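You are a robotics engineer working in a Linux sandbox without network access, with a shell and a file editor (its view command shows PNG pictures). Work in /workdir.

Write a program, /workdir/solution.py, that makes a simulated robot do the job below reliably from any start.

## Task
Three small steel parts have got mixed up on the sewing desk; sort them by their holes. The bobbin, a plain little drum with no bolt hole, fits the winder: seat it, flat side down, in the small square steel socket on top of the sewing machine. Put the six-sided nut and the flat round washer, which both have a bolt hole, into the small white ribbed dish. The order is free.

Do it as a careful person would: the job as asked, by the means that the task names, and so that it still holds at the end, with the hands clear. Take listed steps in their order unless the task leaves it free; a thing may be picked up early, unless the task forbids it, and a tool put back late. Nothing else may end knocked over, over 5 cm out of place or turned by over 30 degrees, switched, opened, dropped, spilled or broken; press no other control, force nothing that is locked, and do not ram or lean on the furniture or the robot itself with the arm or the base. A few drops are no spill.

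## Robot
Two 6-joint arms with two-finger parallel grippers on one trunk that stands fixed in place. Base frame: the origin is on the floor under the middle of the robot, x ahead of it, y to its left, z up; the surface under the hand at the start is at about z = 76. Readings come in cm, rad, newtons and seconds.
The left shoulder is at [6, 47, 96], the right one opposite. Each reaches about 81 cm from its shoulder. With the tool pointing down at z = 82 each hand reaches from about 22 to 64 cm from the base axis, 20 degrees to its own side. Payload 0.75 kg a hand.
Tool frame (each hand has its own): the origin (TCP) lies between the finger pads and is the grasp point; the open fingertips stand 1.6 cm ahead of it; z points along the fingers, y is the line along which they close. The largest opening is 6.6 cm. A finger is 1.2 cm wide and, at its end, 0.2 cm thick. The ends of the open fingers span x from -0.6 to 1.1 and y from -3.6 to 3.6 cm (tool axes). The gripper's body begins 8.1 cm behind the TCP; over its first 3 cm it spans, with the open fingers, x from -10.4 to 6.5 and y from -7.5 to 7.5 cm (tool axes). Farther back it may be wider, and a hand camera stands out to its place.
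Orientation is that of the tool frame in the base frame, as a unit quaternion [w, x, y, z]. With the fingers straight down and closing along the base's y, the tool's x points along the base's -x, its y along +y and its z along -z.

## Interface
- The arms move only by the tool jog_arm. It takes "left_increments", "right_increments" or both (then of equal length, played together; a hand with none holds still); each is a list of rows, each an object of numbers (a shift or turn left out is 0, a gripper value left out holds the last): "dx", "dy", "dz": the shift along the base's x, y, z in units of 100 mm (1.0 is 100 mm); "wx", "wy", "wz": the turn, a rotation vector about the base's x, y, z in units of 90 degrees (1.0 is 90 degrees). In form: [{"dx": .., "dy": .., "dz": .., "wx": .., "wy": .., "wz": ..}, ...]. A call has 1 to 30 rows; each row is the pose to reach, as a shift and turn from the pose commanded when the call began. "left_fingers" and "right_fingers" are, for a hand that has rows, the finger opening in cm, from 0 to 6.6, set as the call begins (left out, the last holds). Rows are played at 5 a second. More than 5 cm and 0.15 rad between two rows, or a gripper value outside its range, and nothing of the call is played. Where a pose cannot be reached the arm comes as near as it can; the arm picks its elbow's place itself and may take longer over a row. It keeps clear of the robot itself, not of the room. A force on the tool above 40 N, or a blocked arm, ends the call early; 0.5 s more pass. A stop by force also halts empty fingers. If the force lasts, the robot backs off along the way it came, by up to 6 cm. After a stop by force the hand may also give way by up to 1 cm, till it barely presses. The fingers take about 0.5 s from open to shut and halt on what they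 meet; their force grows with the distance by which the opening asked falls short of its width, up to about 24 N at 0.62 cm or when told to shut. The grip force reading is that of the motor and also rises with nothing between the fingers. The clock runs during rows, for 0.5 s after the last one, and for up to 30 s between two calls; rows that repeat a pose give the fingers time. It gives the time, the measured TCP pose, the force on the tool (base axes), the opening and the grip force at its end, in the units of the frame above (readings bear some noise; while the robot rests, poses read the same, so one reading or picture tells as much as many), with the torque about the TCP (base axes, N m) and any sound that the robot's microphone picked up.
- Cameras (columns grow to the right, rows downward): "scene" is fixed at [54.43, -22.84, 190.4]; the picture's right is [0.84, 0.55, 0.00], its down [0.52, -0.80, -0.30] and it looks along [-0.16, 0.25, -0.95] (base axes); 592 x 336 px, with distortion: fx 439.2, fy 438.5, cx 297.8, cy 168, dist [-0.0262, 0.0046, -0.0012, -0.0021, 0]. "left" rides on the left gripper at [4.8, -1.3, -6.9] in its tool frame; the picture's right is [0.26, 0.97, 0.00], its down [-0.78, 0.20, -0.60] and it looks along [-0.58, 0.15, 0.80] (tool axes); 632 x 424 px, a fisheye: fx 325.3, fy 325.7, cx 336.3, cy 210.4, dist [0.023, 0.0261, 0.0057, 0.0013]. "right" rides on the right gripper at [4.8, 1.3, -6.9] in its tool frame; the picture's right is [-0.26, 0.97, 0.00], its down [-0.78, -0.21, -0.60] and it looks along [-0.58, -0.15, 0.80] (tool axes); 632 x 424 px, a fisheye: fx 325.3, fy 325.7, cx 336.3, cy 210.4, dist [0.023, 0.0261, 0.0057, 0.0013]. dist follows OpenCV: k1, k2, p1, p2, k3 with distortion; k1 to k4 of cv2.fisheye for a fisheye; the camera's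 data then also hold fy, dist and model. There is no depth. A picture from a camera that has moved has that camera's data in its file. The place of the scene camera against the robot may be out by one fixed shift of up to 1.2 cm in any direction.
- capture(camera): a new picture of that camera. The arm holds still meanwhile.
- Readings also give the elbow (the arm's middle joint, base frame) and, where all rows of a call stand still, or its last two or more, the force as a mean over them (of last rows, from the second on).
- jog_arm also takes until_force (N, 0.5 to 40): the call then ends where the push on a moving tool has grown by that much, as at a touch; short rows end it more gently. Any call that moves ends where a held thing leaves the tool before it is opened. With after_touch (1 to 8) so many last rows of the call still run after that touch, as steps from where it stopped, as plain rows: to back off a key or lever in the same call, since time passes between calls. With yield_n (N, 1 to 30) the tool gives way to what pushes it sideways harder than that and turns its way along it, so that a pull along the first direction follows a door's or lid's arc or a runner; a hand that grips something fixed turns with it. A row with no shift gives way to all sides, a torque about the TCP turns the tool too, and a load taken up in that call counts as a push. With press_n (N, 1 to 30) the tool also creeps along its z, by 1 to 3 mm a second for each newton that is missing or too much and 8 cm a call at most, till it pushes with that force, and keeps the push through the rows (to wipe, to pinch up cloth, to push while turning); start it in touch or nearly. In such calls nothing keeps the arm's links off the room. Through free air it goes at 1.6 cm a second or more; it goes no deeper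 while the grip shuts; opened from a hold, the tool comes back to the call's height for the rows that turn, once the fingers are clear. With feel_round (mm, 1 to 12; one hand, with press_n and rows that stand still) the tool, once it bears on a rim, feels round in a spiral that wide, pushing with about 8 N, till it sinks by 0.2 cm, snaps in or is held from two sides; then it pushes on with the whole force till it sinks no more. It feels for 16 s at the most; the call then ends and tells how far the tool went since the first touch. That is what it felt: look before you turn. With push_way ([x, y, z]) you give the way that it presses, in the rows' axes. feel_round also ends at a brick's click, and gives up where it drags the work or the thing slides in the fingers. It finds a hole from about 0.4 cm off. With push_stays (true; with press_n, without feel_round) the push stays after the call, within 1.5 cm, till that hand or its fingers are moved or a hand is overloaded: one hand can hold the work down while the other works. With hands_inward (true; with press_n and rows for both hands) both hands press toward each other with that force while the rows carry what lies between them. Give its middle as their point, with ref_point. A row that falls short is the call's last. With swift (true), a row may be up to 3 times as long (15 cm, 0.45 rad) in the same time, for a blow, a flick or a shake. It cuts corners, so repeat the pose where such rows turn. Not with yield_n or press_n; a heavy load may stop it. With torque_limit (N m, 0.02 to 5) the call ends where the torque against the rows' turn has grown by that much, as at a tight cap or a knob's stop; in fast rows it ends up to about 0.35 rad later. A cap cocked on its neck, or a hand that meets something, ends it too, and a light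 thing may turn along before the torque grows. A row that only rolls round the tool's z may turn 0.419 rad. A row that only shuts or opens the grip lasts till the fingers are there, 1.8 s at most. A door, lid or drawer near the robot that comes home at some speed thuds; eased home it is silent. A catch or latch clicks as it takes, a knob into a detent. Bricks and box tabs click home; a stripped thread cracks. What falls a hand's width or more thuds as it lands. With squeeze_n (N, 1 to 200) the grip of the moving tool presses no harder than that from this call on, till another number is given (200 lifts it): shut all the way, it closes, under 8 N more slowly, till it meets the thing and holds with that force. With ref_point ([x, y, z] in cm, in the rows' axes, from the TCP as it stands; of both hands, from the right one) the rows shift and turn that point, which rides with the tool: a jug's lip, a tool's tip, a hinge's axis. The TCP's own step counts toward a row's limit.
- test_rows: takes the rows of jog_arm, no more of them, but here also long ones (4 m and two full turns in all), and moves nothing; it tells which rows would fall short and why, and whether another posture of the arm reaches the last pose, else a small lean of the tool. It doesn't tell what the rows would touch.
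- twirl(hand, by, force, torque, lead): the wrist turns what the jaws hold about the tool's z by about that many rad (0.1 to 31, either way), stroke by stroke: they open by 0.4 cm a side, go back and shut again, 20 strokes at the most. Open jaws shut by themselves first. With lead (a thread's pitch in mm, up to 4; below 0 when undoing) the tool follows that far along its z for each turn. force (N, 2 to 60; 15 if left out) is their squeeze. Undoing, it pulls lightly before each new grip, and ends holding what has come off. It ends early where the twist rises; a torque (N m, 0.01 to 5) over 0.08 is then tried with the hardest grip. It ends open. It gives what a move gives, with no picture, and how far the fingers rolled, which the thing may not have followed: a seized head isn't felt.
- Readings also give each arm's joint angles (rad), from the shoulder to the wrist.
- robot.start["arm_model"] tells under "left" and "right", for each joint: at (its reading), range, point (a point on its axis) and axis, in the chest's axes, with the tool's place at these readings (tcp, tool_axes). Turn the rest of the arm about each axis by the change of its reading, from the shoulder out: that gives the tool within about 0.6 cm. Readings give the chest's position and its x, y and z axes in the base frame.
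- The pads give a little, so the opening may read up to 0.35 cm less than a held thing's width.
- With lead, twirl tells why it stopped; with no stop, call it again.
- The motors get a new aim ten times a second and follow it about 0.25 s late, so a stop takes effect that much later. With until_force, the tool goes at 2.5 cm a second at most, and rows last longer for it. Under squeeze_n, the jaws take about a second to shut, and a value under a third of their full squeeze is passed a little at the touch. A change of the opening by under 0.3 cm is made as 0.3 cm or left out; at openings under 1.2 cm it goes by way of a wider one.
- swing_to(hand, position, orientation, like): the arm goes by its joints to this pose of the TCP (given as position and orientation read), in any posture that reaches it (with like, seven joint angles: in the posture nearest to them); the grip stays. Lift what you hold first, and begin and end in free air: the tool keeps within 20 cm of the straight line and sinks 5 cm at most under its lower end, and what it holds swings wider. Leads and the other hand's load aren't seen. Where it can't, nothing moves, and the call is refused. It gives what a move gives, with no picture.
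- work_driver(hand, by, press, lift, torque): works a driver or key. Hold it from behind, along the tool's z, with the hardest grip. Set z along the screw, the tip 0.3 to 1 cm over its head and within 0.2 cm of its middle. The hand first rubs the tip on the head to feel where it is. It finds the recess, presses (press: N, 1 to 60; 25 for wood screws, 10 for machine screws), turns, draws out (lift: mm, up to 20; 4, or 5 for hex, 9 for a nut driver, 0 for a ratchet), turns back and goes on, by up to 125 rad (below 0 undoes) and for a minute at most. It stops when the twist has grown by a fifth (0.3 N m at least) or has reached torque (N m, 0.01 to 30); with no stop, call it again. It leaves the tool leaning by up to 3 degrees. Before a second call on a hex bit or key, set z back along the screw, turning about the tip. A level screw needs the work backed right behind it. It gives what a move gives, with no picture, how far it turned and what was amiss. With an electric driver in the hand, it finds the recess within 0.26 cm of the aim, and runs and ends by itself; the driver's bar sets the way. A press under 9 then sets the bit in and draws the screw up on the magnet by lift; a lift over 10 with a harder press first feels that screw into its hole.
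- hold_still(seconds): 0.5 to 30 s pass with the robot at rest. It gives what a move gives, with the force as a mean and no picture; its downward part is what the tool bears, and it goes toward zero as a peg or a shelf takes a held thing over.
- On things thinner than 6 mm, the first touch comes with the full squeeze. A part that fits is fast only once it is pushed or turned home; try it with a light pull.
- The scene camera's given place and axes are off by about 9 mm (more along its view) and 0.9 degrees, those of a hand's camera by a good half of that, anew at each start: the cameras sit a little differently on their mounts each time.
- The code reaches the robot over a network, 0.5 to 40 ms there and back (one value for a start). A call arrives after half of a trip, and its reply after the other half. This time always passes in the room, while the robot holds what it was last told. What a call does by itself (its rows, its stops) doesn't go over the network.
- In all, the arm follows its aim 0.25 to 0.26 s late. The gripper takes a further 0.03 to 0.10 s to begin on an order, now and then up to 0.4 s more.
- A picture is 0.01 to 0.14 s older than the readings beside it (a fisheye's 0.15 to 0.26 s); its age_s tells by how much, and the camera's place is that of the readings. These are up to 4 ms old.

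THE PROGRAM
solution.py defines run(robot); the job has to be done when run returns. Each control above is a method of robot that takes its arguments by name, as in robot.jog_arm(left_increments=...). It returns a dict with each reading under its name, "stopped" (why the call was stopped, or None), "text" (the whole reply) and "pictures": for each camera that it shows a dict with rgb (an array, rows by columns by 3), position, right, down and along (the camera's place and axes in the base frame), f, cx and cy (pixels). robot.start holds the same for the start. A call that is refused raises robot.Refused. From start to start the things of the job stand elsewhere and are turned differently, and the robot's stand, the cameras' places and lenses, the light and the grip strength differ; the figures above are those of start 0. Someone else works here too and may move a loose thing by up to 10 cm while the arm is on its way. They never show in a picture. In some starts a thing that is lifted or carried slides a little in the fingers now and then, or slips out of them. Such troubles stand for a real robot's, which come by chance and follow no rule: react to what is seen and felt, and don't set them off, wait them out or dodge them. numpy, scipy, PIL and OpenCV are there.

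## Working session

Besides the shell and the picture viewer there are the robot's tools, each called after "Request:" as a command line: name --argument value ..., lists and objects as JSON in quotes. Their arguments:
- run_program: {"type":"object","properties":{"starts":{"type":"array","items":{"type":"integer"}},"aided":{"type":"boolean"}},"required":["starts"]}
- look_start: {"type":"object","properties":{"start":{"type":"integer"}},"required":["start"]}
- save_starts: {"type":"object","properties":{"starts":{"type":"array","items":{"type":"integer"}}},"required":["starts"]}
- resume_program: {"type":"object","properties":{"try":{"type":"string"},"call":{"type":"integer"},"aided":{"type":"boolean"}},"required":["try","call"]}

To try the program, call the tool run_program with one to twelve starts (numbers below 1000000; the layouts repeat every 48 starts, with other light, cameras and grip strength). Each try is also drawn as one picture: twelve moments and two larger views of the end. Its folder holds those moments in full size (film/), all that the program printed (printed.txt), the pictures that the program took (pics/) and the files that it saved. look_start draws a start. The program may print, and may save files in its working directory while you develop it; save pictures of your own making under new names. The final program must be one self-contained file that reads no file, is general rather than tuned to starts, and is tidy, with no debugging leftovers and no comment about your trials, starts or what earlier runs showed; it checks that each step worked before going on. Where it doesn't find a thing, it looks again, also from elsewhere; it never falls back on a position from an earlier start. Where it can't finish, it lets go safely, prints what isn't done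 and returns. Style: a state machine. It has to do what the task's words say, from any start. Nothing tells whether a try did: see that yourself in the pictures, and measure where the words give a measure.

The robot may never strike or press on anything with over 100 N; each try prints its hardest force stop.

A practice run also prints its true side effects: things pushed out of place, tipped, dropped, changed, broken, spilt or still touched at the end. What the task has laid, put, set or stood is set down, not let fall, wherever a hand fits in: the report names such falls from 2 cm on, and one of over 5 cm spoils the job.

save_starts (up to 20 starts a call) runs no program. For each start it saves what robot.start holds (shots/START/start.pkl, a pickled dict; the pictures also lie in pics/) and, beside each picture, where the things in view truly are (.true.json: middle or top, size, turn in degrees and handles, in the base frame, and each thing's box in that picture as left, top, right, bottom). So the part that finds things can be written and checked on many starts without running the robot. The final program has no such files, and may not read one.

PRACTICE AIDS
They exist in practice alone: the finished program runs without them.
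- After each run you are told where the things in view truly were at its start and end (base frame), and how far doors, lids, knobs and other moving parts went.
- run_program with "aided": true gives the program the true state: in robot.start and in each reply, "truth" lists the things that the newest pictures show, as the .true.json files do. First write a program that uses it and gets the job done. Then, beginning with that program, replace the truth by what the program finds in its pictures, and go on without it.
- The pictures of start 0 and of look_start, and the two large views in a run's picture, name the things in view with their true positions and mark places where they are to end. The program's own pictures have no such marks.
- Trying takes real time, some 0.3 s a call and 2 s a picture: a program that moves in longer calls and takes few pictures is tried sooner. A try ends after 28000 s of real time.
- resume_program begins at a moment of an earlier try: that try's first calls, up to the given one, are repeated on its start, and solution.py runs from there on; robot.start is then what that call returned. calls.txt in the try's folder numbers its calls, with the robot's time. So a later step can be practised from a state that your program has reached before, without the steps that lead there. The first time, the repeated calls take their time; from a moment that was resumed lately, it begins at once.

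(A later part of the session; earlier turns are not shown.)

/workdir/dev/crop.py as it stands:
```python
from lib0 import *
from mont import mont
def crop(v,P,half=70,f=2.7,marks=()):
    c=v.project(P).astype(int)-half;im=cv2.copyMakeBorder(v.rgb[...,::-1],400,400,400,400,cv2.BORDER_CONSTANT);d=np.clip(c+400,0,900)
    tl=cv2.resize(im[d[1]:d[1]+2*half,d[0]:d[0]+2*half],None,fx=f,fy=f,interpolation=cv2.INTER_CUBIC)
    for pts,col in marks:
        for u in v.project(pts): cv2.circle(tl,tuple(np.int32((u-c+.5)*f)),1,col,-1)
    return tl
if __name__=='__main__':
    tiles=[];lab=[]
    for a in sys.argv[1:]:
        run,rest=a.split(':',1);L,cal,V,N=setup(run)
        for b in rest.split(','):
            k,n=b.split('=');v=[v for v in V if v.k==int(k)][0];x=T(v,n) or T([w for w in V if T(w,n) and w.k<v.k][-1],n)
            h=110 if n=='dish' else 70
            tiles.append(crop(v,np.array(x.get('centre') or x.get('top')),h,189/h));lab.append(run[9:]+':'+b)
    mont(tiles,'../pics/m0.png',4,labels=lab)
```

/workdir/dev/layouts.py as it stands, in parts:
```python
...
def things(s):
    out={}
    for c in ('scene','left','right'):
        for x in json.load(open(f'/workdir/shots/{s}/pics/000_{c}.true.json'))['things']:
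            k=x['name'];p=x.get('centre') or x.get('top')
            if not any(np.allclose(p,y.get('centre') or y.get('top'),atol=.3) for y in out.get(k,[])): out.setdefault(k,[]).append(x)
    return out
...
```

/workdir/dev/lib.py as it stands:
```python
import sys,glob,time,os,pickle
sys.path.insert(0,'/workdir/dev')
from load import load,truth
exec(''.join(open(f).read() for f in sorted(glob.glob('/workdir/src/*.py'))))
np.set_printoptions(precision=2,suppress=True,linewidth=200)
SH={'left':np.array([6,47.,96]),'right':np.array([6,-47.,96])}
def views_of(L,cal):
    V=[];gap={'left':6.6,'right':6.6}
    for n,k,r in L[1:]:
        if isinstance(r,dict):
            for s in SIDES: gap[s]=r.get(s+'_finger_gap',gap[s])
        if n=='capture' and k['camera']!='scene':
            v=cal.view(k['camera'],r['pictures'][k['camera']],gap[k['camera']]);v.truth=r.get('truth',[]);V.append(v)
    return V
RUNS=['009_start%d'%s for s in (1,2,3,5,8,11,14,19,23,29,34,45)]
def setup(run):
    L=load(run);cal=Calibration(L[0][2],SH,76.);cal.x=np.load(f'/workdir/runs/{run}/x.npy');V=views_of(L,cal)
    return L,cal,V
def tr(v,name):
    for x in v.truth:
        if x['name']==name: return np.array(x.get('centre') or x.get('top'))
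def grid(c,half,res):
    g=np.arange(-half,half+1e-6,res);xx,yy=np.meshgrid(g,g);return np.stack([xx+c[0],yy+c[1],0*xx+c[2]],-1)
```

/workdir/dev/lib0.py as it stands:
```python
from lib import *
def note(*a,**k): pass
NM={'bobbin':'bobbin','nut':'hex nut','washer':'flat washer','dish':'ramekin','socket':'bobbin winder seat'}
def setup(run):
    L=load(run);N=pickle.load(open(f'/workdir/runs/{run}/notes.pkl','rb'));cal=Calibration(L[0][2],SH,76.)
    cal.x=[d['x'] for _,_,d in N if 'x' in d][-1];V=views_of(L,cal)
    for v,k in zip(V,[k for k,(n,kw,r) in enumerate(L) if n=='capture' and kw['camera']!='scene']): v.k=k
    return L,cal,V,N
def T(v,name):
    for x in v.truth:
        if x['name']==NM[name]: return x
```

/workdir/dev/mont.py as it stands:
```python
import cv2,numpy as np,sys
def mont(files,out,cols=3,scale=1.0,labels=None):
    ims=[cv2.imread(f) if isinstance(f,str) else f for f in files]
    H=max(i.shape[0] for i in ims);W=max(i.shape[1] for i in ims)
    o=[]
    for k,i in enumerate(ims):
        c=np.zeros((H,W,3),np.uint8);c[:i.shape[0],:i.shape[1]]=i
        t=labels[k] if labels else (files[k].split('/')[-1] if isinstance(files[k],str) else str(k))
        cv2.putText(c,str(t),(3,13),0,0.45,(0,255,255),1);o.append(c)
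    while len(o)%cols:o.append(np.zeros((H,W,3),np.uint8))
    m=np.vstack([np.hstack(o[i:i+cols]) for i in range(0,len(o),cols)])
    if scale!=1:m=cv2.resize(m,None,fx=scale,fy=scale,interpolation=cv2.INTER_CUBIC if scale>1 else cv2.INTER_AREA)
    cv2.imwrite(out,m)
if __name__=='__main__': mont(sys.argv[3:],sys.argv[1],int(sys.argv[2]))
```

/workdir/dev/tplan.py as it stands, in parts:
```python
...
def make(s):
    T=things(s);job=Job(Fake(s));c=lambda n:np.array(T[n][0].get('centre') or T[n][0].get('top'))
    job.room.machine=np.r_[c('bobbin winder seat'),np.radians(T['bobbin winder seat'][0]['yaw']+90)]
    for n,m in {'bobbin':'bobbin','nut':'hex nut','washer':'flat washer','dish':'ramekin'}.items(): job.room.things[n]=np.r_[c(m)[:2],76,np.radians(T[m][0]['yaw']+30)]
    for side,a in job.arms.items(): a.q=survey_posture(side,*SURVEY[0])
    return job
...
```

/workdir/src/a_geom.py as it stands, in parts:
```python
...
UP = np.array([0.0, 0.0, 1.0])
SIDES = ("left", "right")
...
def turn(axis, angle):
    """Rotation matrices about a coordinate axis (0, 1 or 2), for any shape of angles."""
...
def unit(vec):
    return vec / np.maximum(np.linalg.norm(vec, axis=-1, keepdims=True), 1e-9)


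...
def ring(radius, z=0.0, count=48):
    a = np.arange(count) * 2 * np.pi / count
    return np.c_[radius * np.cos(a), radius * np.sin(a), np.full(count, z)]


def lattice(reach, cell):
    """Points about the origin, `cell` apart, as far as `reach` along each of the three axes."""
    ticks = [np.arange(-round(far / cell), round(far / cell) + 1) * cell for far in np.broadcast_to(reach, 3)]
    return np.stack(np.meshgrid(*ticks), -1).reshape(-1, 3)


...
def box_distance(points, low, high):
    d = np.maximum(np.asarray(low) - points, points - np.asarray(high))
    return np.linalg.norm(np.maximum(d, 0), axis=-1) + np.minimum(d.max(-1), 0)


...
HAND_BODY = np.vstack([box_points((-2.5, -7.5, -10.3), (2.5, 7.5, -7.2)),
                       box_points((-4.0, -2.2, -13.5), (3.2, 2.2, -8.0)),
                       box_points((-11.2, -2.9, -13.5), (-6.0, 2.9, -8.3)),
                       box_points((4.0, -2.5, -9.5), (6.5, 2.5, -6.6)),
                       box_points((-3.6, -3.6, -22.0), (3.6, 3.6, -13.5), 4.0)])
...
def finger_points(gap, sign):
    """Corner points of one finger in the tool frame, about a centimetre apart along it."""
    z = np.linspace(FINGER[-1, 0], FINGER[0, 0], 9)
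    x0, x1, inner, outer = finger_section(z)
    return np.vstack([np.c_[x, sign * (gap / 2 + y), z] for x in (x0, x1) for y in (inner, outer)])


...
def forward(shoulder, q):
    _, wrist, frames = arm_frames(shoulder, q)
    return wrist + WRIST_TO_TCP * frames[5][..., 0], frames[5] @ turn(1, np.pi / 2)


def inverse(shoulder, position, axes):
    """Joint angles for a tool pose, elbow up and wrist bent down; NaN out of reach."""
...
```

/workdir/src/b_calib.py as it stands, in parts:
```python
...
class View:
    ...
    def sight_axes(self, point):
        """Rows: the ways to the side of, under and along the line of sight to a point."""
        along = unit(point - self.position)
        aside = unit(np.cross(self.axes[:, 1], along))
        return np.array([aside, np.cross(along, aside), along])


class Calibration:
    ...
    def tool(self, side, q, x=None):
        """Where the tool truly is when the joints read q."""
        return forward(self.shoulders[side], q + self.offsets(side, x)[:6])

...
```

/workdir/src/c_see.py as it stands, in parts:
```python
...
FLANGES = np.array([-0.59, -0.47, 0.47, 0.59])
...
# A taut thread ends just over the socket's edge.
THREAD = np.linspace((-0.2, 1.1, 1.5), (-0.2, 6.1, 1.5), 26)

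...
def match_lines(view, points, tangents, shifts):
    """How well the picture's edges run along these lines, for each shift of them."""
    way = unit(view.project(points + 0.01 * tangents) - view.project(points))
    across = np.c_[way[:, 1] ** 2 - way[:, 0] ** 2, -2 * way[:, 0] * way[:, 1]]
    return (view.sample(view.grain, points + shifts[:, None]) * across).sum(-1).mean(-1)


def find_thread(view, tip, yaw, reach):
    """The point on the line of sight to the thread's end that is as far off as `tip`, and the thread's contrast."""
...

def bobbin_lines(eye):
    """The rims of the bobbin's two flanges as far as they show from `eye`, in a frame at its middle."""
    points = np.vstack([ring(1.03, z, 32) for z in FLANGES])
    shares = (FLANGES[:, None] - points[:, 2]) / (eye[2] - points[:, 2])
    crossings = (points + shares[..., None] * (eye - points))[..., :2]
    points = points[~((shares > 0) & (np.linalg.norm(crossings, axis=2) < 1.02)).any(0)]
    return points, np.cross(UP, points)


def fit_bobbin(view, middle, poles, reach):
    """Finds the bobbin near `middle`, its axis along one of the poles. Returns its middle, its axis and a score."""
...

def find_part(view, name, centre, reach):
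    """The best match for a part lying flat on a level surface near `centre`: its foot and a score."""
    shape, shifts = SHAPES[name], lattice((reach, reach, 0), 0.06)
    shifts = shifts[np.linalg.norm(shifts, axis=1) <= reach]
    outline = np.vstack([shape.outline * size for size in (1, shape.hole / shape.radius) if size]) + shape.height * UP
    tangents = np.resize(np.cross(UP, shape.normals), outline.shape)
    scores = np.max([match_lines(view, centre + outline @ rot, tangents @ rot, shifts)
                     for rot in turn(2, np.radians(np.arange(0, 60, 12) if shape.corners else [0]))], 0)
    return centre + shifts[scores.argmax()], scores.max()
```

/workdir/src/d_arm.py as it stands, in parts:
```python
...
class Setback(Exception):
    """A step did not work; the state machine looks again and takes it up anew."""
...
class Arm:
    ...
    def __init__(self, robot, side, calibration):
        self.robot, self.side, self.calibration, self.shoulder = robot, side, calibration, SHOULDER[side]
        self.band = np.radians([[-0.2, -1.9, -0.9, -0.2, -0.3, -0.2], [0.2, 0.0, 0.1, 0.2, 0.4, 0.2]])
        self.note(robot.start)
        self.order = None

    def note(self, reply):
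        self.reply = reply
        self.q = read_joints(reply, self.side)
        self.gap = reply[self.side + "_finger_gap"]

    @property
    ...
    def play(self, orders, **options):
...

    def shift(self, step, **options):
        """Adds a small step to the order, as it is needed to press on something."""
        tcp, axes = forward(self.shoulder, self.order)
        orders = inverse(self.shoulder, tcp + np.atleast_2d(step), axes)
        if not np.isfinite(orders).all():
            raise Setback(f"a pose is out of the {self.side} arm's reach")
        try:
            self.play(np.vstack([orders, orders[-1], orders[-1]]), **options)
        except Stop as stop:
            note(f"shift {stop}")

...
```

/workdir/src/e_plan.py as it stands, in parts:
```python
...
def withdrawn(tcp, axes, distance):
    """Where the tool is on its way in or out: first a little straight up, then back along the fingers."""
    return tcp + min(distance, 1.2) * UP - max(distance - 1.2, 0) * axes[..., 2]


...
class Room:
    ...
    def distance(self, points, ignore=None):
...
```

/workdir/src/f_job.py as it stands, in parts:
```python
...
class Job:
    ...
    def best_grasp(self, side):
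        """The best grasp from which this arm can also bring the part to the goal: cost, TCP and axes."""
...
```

```bash
cd /workdir/dev && cat > t28.py <<'EOF'
from lib0 import *
from crop import crop
from mont import mont
TIP=np.array([-0.2,0.97,1.5]);tl=[];lab=[]
for pre in sys.argv[1:]:
  for d in sorted(glob.glob(f'/workdir/runs/{pre}_start*'),key=lambda s:int(s.split('start')[1])):
    run=d[14:]
    if '== seat' not in open(d+'/notes.txt').read(): continue
    L,cal,V,N=setup(run);k0,so=[(k,x['socket']) for k,_,x in N if 'socket' in x][-1]
    Rm=turn(2,so[3]);I=[v for v in V if v.k<=k0][-3:]+V[-2:];o=run
    for v in I:
        p,sc=find_part(v,'bobbin',so[:3],0.5)
        poles=np.array([UP]+[unit(UP+t*r) for t in (.14,.28) for r in ring(1,count=8)])
        m,pole,s2=fit_bobbin(v,so[:3]+.6*UP,poles,(0.5,0.5,0.0))
        o+='\n   %d gap %.1f dist %.0f el %.0f part %.2f %s  bob %.2f %s t%.0f'%(v.k,v.gap,np.linalg.norm(v.position-so[:3]),np.degrees(np.arcsin(unit(v.position-so[:3])[2])),sc,(p-so[:3])@Rm,s2,(m-so[:3]-.6*UP)@Rm,np.degrees(np.arccos(pole[2])))
    print(o)
    for v in I[2:]: tl.append(crop(v,so[:3]+.8*UP,70,1.7));lab.append(run[9:]+':%d'%v.k)
mont(tl,'../pics/m0.png',6,labels=lab)
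EOF
python t28.py 016 015
```

```text
016_start0
   92 gap 6.6 dist 14 el 47 part 0.11 [-0.42  0.    0.  ]  bob 0.16 [-0.09  0.11 -0.07] t16
   95 gap 6.6 dist 20 el 51 part 0.16 [-0.36  0.06  0.  ]  bob 0.21 [-0.49  0.04 -0.09] t16
   97 gap 6.6 dist 14 el 80 part 0.26 [0.24 0.36 0.  ]  bob 0.29 [-0.33 -0.15  0.03] t16
   135 gap 2.1 dist 8 el 29 part 0.39 [0.18 0.06 0.  ]  bob 0.30 [ 0.2  -0.    0.15] t8
   141 gap 6.6 dist 14 el 79 part 0.63 [ 0.   -0.18  0.  ]  bob 0.74 [ 0.03 -0.25  0.04] t8
016_start1
   185 gap 6.6 dist 13 el 49 part 0.16 [-0.48  0.06  0.  ]  bob 0.23 [-0.43  0.29 -0.35] t16
   188 gap 6.6 dist 19 el 50 part 0.12 [0.36 0.3  0.  ]  bob 0.22 [-0.28  0.31 -0.28] t8
   190 gap 6.6 dist 14 el 80 part 0.28 [0.3  0.36 0.  ]  bob 0.36 [ 0.33  0.22 -0.05] t16
   241 gap 2.1 dist 9 el 33 part 0.52 [ 0.06 -0.24  0.  ]  bob 0.39 [-0.05 -0.08  0.1 ] t0
   247 gap 6.6 dist 14 el 78 part 0.66 [-0.12  0.    0.  ]  bob 0.71 [-0.11 -0.09 -0.  ] t8
016_start5
   110 gap 6.6 dist 13 el 49 part 0.16 [-0.42  0.12  0.  ]  bob 0.17 [-0.11 -0.61 -0.15] t8
   113 gap 6.6 dist 19 el 51 part 0.19 [0.3  0.24 0.  ]  bob 0.24 [-0.38  0.06 -0.05] t16
   115 gap 6.6 dist 14 el 78 part 0.25 [0.24 0.   0.  ]  bob 0.28 [-0.33 -0.18  0.06] t16
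   146 gap 2.8 dist 10 el 33 part 0.40 [0.06 0.06 0.  ]  bob 0.35 [ 0.03  0.03 -0.03] t0
   151 gap 6.6 dist 14 el 78 part 0.70 [-0.06  0.    0.  ]  bob 0.77 [-0.01 -0.08  0.01] t8
016_start7
   89 gap 6.6 dist 14 el 47 part 0.14 [-0.48  0.06  0.  ]  bob 0.18 [-0.37  0.28 -0.35] t16
   92 gap 6.6 dist 19 el 50 part 0.10 [0.12 0.36 0.  ]  bob 0.19 [-0.48  0.15 -0.25] t8
   94 gap 6.6 dist 14 el 78 part 0.24 [ 0.18 -0.06  0.  ]  bob 0.29 [ 0.3   0.29 -0.08] t8
   129 gap 2.8 dist 10 el 26 part 0.31 [-0.18  0.    0.  ]  bob 0.20 [-0.17 -0.09  0.03] t0
   135 gap 6.6 dist 14 el 77 part 0.71 [-0.06 -0.06  0.  ]  bob 0.76 [-0.03 -0.15  0.03] t8
016_start15
   89 gap 6.6 dist 13 el 48 part 0.13 [-0.12  0.3   0.  ]  bob 0.16 [-0.16 -0.62 -0.21] t16
   92 gap 6.6 dist 19 el 50 part 0.15 [0.18 0.42 0.  ]  bob 0.23 [ 0.26  0.2  -0.16] t16
   96 gap 6.6 dist 14 el 71 part 0.25 [-0.36 -0.06  0.  ]  bob 0.31 [-0.2  -0.13 -0.03] t16
   125 gap 2.8 dist 10 el 23 part 0.27 [-0.06  0.42  0.  ]  bob 0.20 [ 0.13 -0.02  0.22] t16
   131 gap 6.6 dist 14 el 69 part 0.59 [0. 0. 0.]  bob 0.65 [ 0.13 -0.15  0.08] t16
016_start39
   90 gap 6.6 dist 14 el 47 part 0.13 [-0.48  0.06  0.  ]  bob 0.14 [-0.26  0.27 -0.24] t16
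   93 gap 6.6 dist 19 el 49 part 0.07 [0.12 0.48 0.  ]  bob 0.21 [-0.46  0.18 -0.2 ] t16
   95 gap 6.6 dist 14 el 69 part 0.23 [0.12 0.24 0.  ]  bob 0.33 [-0.31  0.39 -0.19] t16
   138 gap 2.8 dist 9 el 21 part 0.21 [-0.06  0.36  0.  ]  bob 0.19 [ 0.02  0.13 -0.34] t16
   144 gap 6.6 dist 14 el 70 part 0.60 [ 0.   -0.06  0.  ]  bob 0.64 [ 0.16 -0.15  0.08] t16
016_start40
   119 gap 6.6 dist 14 el 49 part 0.20 [ 0.38 -0.3   0.  ]  bob 0.31 [ 0.34 -0.18 -0.26] t16
   121 gap 6.6 dist 14 el 49 part 0.15 [-0.34 -0.34  0.  ]  bob 0.19 [-0.23  0.16 -0.15] t16
   123 gap 6.6 dist 14 el 82 part 0.30 [ 0.25 -0.25  0.  ]  bob 0.37 [ 0.18 -0.33  0.  ] t16
   156 gap 2.8 dist 9 el 73 part 0.43 [-0.04 -0.21  0.  ]  bob 0.60 [-0.18 -0.31  0.12] t16
   161 gap 6.6 dist 14 el 83 part 0.73 [-0.04 -0.21  0.  ]  bob 0.79 [-0.1  -0.24  0.03] t8
015_start5
   198 gap 6.6 dist 13 el 54 part 0.14 [-0.3  0.   0. ]  bob 0.21 [-0.17 -0.63 -0.17] t8
   201 gap 6.6 dist 18 el 49 part 0.17 [0.36 0.3  0.  ]  bob 0.23 [-0.28  0.11 -0.09] t16
   203 gap 6.6 dist 15 el 79 part 0.26 [ 0.24 -0.06  0.  ]  bob 0.29 [ 0.3   0.36 -0.08] t8
   234 gap 2.8 dist 10 el 36 part 0.43 [0.   0.12 0.  ]  bob 0.36 [0.06 0.   0.03] t0
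   239 gap 6.6 dist 14 el 77 part 0.66 [-0.06 -0.06  0.  ]  bob 0.78 [ 0.02 -0.15  0.03] t8
```

View /workdir/pics/m0.png

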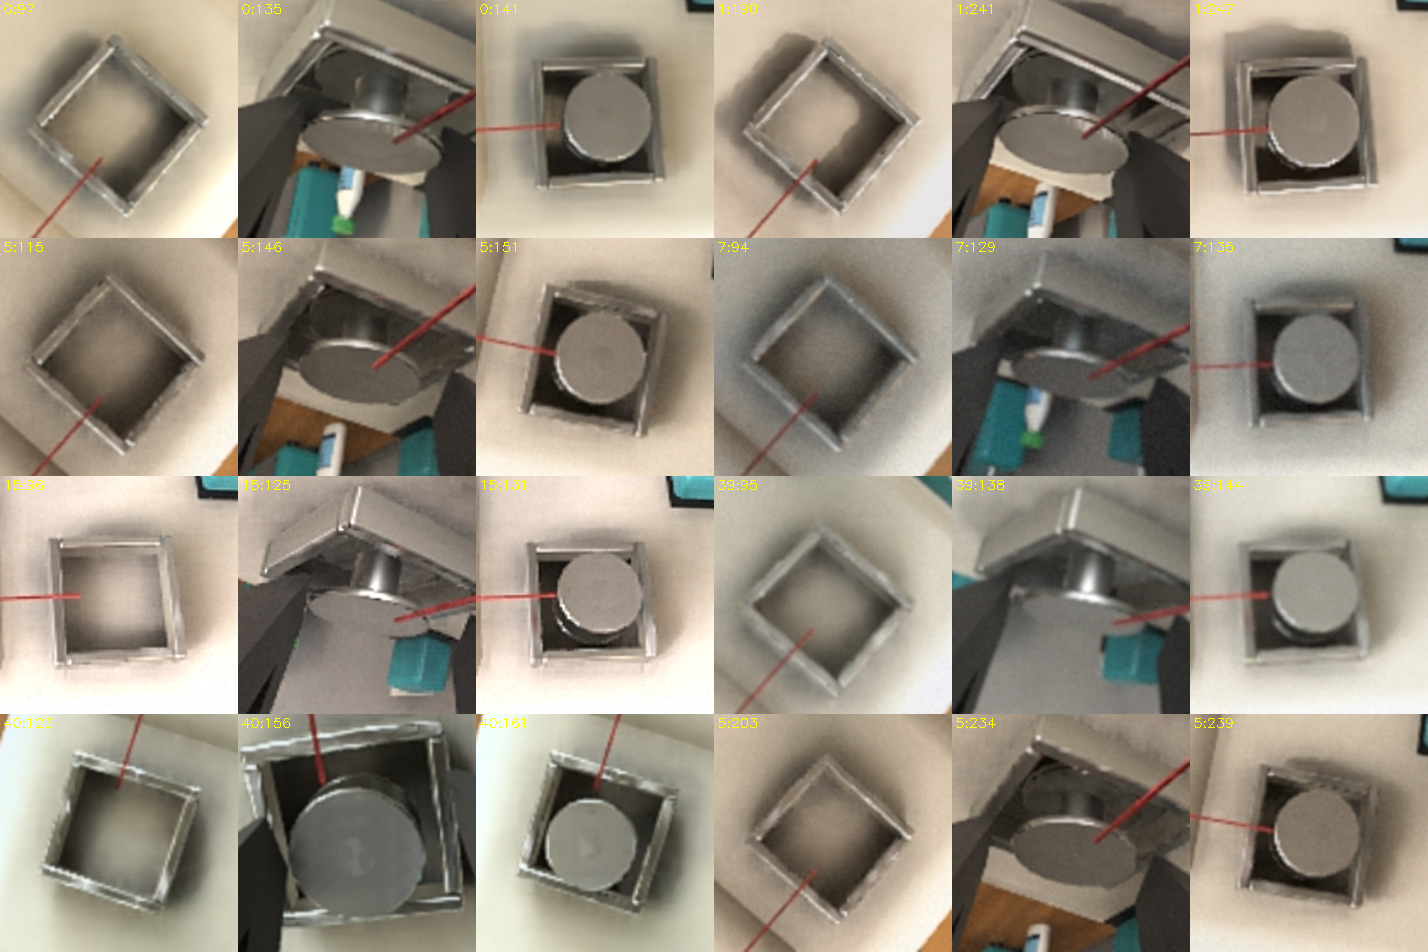

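```bash
cd /workdir/dev && cat layouts.py; python - <<'EOF'
from layouts import things
import collections
c=collections.Counter()
for s in range(48):
    for n,v in things(s).items(): c[n]+=1
print(c)
for n,v in things(1).items(): print(n,{k:x for k,x in v[0].items() if k not in('name','box')})
EOF
```

```text
import json,pickle,numpy as np
def things(s):
    out={}
    for c in ('scene','left','right'):
        for x in json.load(open(f'/workdir/shots/{s}/pics/000_{c}.true.json'))['things']:
            k=x['name'];p=x.get('centre') or x.get('top')
            if not any(np.allclose(p,y.get('centre') or y.get('top'),atol=.3) for y in out.get(k,[])): out.setdefault(k,[]).append(x)
    return out
if __name__=='__main__':
    allk={}
    for s in range(48):
        T=things(s);o='%2d'%s
        for n in ('bobbin winder seat','bobbin','hex nut','flat washer','ramekin'):
            x=T.get(n)
            o+=' | '+(' %5.1f %5.1f'%tuple((x[0].get('centre') or x[0].get('top'))[:2]) if x else '     ?     ?')
        S=T.get('bobbin winder seat')
        for k,v in T.items():
            if k in ('bobbin winder seat','bobbin','hex nut','flat washer','ramekin'): continue
            allk.setdefault(k,v[0])
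            for x in v:
                p=x.get('centre') or x.get('top')
                if -45<p[1]<45 and p[0]<70: o+=' %s(%.0f,%.0f)'%(k[:9],p[0],p[1])
        print(o)
    for k,v in allk.items(): print(k,{a:b for a,b in v.items() if a not in('name','box')})
Counter({'bobbin': 48, 'bobbin winder seat': 48, 'hex nut': 48, 'ramekin': 48, 'flat washer': 48, 'thread spool': 44, 'sewing machine run button': 35, 'flat battery': 30, 'battery charger': 25, 'sewing machine winder lever': 25, 'sewing machine stitch dial': 25, 'sewing machine': 22, 'sewing machine handwheel': 19, 'blunt pencil': 9, 'sewing machine power switch': 3, 'rubber stamp': 1, 'ink pad': 1, 'craft chest right top drawer': 1, 'shed key': 1, 'coin': 1, 'craft chest right sixth drawer': 1})
bobbin {'centre': [26.4, 10.4, 76.6], 'size': [2.1, 2.0, 1.2], 'yaw': -14.0, 'tilt': 0, 'foot_top_z': [76.0, 77.2]}
bobbin winder seat {'top': [52.2, 8.0, 102.0], 'size': [2.6, 2.6], 'yaw': -90.0}
hex nut {'centre': [31.5, -4.8, 76.4], 'size': [2.0, 1.7, 0.8], 'yaw': -129.0, 'tilt': 0, 'foot_top_z': [76.0, 76.8]}
ramekin {'centre': [49.0, -16.7, 78.3], 'size': [9.0, 8.8, 4.6], 'yaw': 84.0, 'tilt': 0, 'foot_top_z': [76.0, 80.6]}
flat washer {'centre': [27.8, -17.1, 76.1], 'size': [3.0, 3.0, 0.2], 'yaw': 47.0, 'tilt': 0, 'foot_top_z': [76.0, 76.2]}
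sewing machine run button {'centre': [48.8, 33.0, 93.0], 'handles': [[48.6, 33.0, 93.0]], 'moves': 'slides', 'axis': [1.0, 0.0, 0.0], 'now': -0.0, 'shut_open': [0.0, 0.3]}
thread spool {'centre': [38.0, 50.0, 78.2], 'size': [3.2, 3.0, 4.5], 'yaw': -90.0, 'tilt': 0, 'foot_top_z': [76.0, 80.5]}
flat battery {'centre': [38.0, -34.0, 76.7], 'size': [1.4, 5.1, 1.4], 'yaw': -90.0, 'tilt': 0, 'foot_top_z': [76.0, 77.4]}
battery charger {'centre': [52.0, -45.0, 77.7], 'size': [9.0, 12.0, 3.4], 'yaw': -90.0, 'tilt': 0, 'foot_top_z': [76.0, 79.4]}
```

```bash
cd /workdir/dev && cat > t29.py <<'EOF'
from tplan import *
rng=np.random.default_rng(1)
def clutter(T):
    return [(n,np.array(x['centre']),np.array(x['size']),np.radians(x['yaw'])) for n,v in T.items() for x in v if n in('thread spool','flat battery','battery charger','blunt pencil','rubber stamp','ink pad','shed key','coin')]
bad=0;n=0;R=[]
for s in range(48):
    T=things(s);C=clutter(T);o='%2d'%s
    for trial in range(4):
      for part in ('washer','nut','bobbin') if trial<2 else('bobbin',):
        job=make(s);job.part=part;job.goal='socket' if part=='bobbin' else 'dish'
        if part=='bobbin': del job.room.things['washer'],job.room.things['nut']
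        if trial:
            for _ in range(100):
                a=rng.uniform(0,7);p=job.room.things[part][:3]+rng.uniform(5,10)*np.array([np.cos(a),np.sin(a),0]);loc=(p-job.room.machine[:3])@turn(2,job.room.machine[3])
                if job.room.distance(p+UP,part)>2.5 and loc[0]>-26 and all(box_distance((p-c)@turn(2,y),-z/2,z/2)>2 for _,c,z,y in C): break
            job.room.things[part][:3]=p
        B={side:job.best_grasp(side) for side in SIDES};side=min(B,key=lambda k:B[k][0]);c,tcp,axes=B[side];n+=1
        if not np.isfinite(c): bad+=1;o+=' [%s INF at %s]'%(part,job.room.things[part][:2]);continue
        P=np.vstack([withdrawn(tcp,axes,d)+np.vstack([HAND_BODY,finger_points(4,1),finger_points(4,-1)])@axes.T for d in(0,4,9)])
        d=min([(box_distance((P-c_)@turn(2,y),-z/2,z/2).min(),nm) for nm,c_,z,y in C],default=(99,''))
        if d[0]<3 or c>16: o+=' [%d %s cost %.0f %s %.1f]'%(trial,part,c,d[1],d[0])
    print(o,flush=True)
print(bad,n)
EOF
time python t29.py | awk 'NF>1'
```

```text
 3 [1 nut cost 5 flat battery 2.5]
16 [1 washer cost 8 flat battery 0.4]
25 [nut INF at [33.4 22.3]]
28 [washer INF at [ 50.19 -21.16]]
2 384
real	4m7.528s
user	3m59.286s
sys	0m5.498s
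```

```bash
cd /workdir && cp -r src src_016b && python - <<'EOF'
import re
p='src/c_see.py';s=open(p).read()
s=s.replace("THREAD = np.linspace((-0.2, 1.1, 1.5), (-0.2, 6.1, 1.5), 26)","THREAD = np.linspace((-0.2, 0.97, 1.5), (-0.2, 5.97, 1.5), 26)")
a=s.index('def bobbin_lines');b=s.index('def find_part')
s=s[:a]+'''def bobbin_lines(eye, pole):
    """The rims of the bobbin's flanges about its middle, as far as they show from `eye`, and their tangents."""
    frame = Rotation.align_vectors([pole], [UP])[0].as_matrix()
    points, eye = np.vstack([ring(1.03, z, 32) for z in FLANGES]), eye @ frame
    shares = (FLANGES[:, None] - points[:, 2]) / (eye[2] - points[:, 2])
    crossings = (points + shares[..., None] * (eye - points))[..., :2]
    points = points[~((shares > 0) & (np.linalg.norm(crossings, axis=2) < 1.02)).any(0)]
    return points @ frame.T, np.cross(UP, points) @ frame.T


def fit_bobbin(views, middle, poles, reach):
    """Finds the bobbin near `middle`, its axis along one of the poles. Returns its middle, its axis and a score.

    The reach counts along the first view's sight axes.
    """
    shifts = lattice(reach, 0.05) @ views[0].sight_axes(middle)
    scores = np.zeros((len(poles), len(shifts)))
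    for view in views:
        for score, pole in zip(scores, poles):
            points, tangents = bobbin_lines(view.position - middle, pole)
            score += match_lines(view, middle + points, tangents, shifts) / len(views)
    pole, shift = np.unravel_index((scores - 0.15 * (shifts ** 2).sum(1)).argmax(), scores.shape)
    return middle + shifts[shift], poles[pole], scores[pole, shift]


'''+s[b:]
open(p,'w').write(s)
p='src/d_arm.py';s=open(p).read()
s=s.replace('self.note(','self.read(').replace('def note(self','def read(self')
s=s.replace('''        self.gap = reply[self.side + "_finger_gap"]
''','''        self.gap, self.force = reply[self.side + "_finger_gap"], reply[self.side + "_force"]
''')
a=s.index('    def shift(')
s=s[:a]+'''    def shift(self, step):
        """Adds a small step to the order, as it is needed to press on something. Returns whether it ran to its end."""
        tcp, axes = forward(self.shoulder, self.order)
        order = inverse(self.shoulder, tcp + step, axes)
        if not np.isfinite(order).all():
            raise Setback(f"a pose is out of the {self.side} arm's reach")
        try:
            self.play([order] * 3)
        except Stop as stop:
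            note(f"shift {stop}")
            return False
        return True

    def fingers(self, opening):
        """Sets the opening and waits till the fingers rest."""
        for attempt in range(4):
            before = self.gap
            try:
                self.play([self.order] * 3, **{self.side + "_fingers": float(opening)})
            except Stop as stop:
                note(f"fingers {stop}")
                continue
            if abs(self.gap - opening) < 0.15 or attempt and abs(self.gap - before) < 0.05:
                break

    def look(self, holding=False):
        picture = self.robot.capture(camera=self.side)["pictures"][self.side]
        return self.calibration.view(self.side, picture, self.gap, holding)
'''
open(p,'w').write(s)
EOF
cd dev && cat > t30.py <<'EOF'
from lib0 import *
for pre in sys.argv[1:]:
  for d in sorted(glob.glob(f'/workdir/runs/{pre}_start*'),key=lambda s:int(s.split('start')[1])):
    run=d[14:]
    if '== seat' not in open(d+'/notes.txt').read(): continue
    L,cal,V,N=setup(run);k0,so=[(k,x['socket']) for k,_,x in N if 'socket' in x][-1];k1,held=[(k,x['held']) for k,_,x in N if 'held' in x][-1]
    Rm=turn(2,so[3]);so=so.copy();print(run)
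    S=np.array([T(v,'socket') for v in V if T(v,'socket')][-1]['top'])
    g=[v for v in V if v.k==k1][0];up=cal.tool(g.side,g.q)[1][2];first=True;held=held+.6*up
    for v in V:
        if v.k>k1 and v.gap<2.3 and T(v,'bobbin'):
            true=np.array(T(v,'bobbin')['centre'])-S
            if abs(true[2])>5: continue
            t=time.time();tcp,ax=cal.tool(v.side,v.q);b=tcp+ax@held
            X=so[:3]+Rm@THREAD[0];tip,c=find_thread(v,X,so[3],0.5 if first else 0.12);so[:3]+=tip-X
            poles=ax@turn(1,np.radians([-4,0,4] if first else np.arange(-20,21,4)))@up
            m,pole,sc=fit_bobbin([v],b,poles,(0.4,0.6,0.3) if first else(.15,.35,0));first=False;held=(m-tcp)@ax
            print('   %d h%.2f'%(v.k,true[2]-.6),'new',(true-(m-so[:3]))@Rm,'c %.2f sc %.2f'%(c,sc),'pole',pole@Rm,'/%d'%(T(v,'bobbin')['tilt']),'dtip',(tip-X)@Rm,'db',(m-b)@v.sight_axes(b).T,'%.1fs'%(time.time()-t))
EOF
python t30.py 016 015
```

```text
016_start0
   114 h3.20 new [-0.03 -0.03 -0.02] c 0.19 sc 0.42 pole [ 0.   -0.01  1.  ] /1 dtip [ 0.24  0.11 -0.03] db [0.15 0.05 0.15] 0.2s
   116 h2.00 new [ 0.02  0.02 -0.05] c 0.25 sc 0.45 pole [ 0.01 -0.    1.  ] /1 dtip [ 0.03  0.04 -0.02] db [0. 0. 0.] 0.0s
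   132 h0.30 new [-0.04  0.02  0.03] c 0.18 sc 0.35 pole [-0.01  0.07  1.  ] /5 dtip [-0.01 -0.01  0.01] db [0. 0. 0.] 0.0s
   135 h-0.00 new [ 0.05 -0.11 -0.12] c 0.15 sc 0.29 pole [ 0.03 -0.07  1.  ] /0 dtip [ 0.01  0.   -0.  ] db [ 0.  -0.2 -0. ] 0.0s
016_start1
   208 h3.10 new [ 0.02 -0.09 -0.09] c 0.17 sc 0.41 pole [0.   0.01 1.  ] /1 dtip [-0.03 -0.04  0.04] db [0.   0.05 0.05] 0.2s
   210 h2.00 new [ 0.11 -0.09 -0.14] c 0.28 sc 0.46 pole [-0.01  0.    1.  ] /0 dtip [-0.    0.02 -0.02] db [0. 0. 0.] 0.0s
   238 h0.20 new [ 0.09 -0.12 -0.14] c 0.15 sc 0.40 pole [-0.  0.  1.] /0 dtip [ 0.02 -0.02  0.06] db [-0.05  0.   -0.  ] 0.0s
   241 h-0.00 new [ 0.17 -0.27 -0.18] c 0.15 sc 0.31 pole [ 0.01 -0.07  1.  ] /0 dtip [-0.01  0.01 -0.02] db [ 0.05 -0.3   0.  ] 0.0s
016_start5
   133 h3.60 new [-0.05  0.13  0.09] c 0.19 sc 0.45 pole [-0.01  0.    1.  ] /1 dtip [ 0.04  0.05 -0.03] db [-0.    0.05  0.2 ] 0.2s
   135 h2.00 new [-0.08  0.1   0.03] c 0.24 sc 0.50 pole [-0.01  0.    1.  ] /1 dtip [-0.   -0.01  0.01] db [0. 0. 0.] 0.0s
   144 h0.20 new [-0.03  0.06  0.07] c 0.21 sc 0.31 pole [-0.05  0.2   0.98] /11 dtip [0.02 0.01 0.01] db [-0.    0.05 -0.  ] 0.0s
016_start7
   117 h3.60 new [-0.14  0.17  0.08] c 0.14 sc 0.30 pole [-0.01 -0.    1.  ] /1 dtip [0.05 0.01 0.02] db [ 0.05 -0.    0.2 ] 0.2s
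   119 h2.00 new [-0.06  0.18  0.03] c 0.17 sc 0.35 pole [-0.01 -0.    1.  ] /0 dtip [ 0.01  0.03 -0.04] db [0. 0. 0.] 0.0s
   127 h0.20 new [-0.13  0.13  0.09] c 0.17 sc 0.23 pole [-0.   -0.01  1.  ] /1 dtip [-0.03 -0.02  0.  ] db [0. 0. 0.] 0.0s
016_start15
   112 h3.10 new [-0.12  0.11  0.  ] c 0.20 sc 0.37 pole [ 0.01 -0.    1.  ] /0 dtip [ 0.17  0.19 -0.11] db [ 0.1  -0.05 -0.05] 0.2s
   114 h2.20 new [-0.1   0.12  0.03] c 0.21 sc 0.38 pole [0.01 0.   1.  ] /0 dtip [0.03 0.01 0.01] db [ 0.05 -0.    0.  ] 0.0s
   123 h0.20 new [ 0.    0.07 -0.04] c 0.25 sc 0.28 pole [-0.1   0.26  0.96] /15 dtip [0. 0. 0.] db [-0.05  0.05  0.  ] 0.0s
016_start39
   112 h3.10 new [-0.04  0.05  0.02] c 0.19 sc 0.36 pole [0.01 0.   1.  ] /1 dtip [ 0.19  0.19 -0.12] db [ 0.1 -0.   0.2] 0.2s
   114 h2.20 new [-0.03  0.08  0.02] c 0.24 sc 0.35 pole [0.01 0.   1.  ] /1 dtip [ 0.03  0.03 -0.01] db [0. 0. 0.] 0.0s
   136 h0.30 new [-0.    0.08 -0.13] c 0.16 sc 0.26 pole [-0.11  0.26  0.96] /17 dtip [ 0.03  0.07 -0.16] db [-0.    0.15 -0.  ] 0.0s
016_start40
   142 h3.80 new [ 0.02 -0.01  0.21] c 0.21 sc 0.47 pole [0.01 0.   1.  ] /0 dtip [-0.08 -0.01  0.01] db [ 0.05 -0.15  0.1 ] 0.1s
   144 h2.20 new [ 0.09 -0.02  0.18] c 0.23 sc 0.47 pole [0.02 0.01 1.  ] /1 dtip [-0.01  0.01 -0.  ] db [0. 0. 0.] 0.0s
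   154 h0.40 new [0.11 0.06 0.19] c 0.29 sc 0.57 pole [0.01 0.01 1.  ] /1 dtip [ 0.02  0.02 -0.01] db [0. 0. 0.] 0.0s
015_start5
   225 h4.30 new [-0.07  0.15  0.03] c 0.18 sc 0.45 pole [-0.   -0.01  1.  ] /0 dtip [ 0.07  0.07 -0.03] db [0.05 0.05 0.05] 0.2s
   232 h0.30 new [-0.04  0.11  0.02] c 0.27 sc 0.39 pole [-0.   -0.02  1.  ] /1 dtip [ 0.03  0.02 -0.  ] db [0. 0. 0.] 0.0s
```

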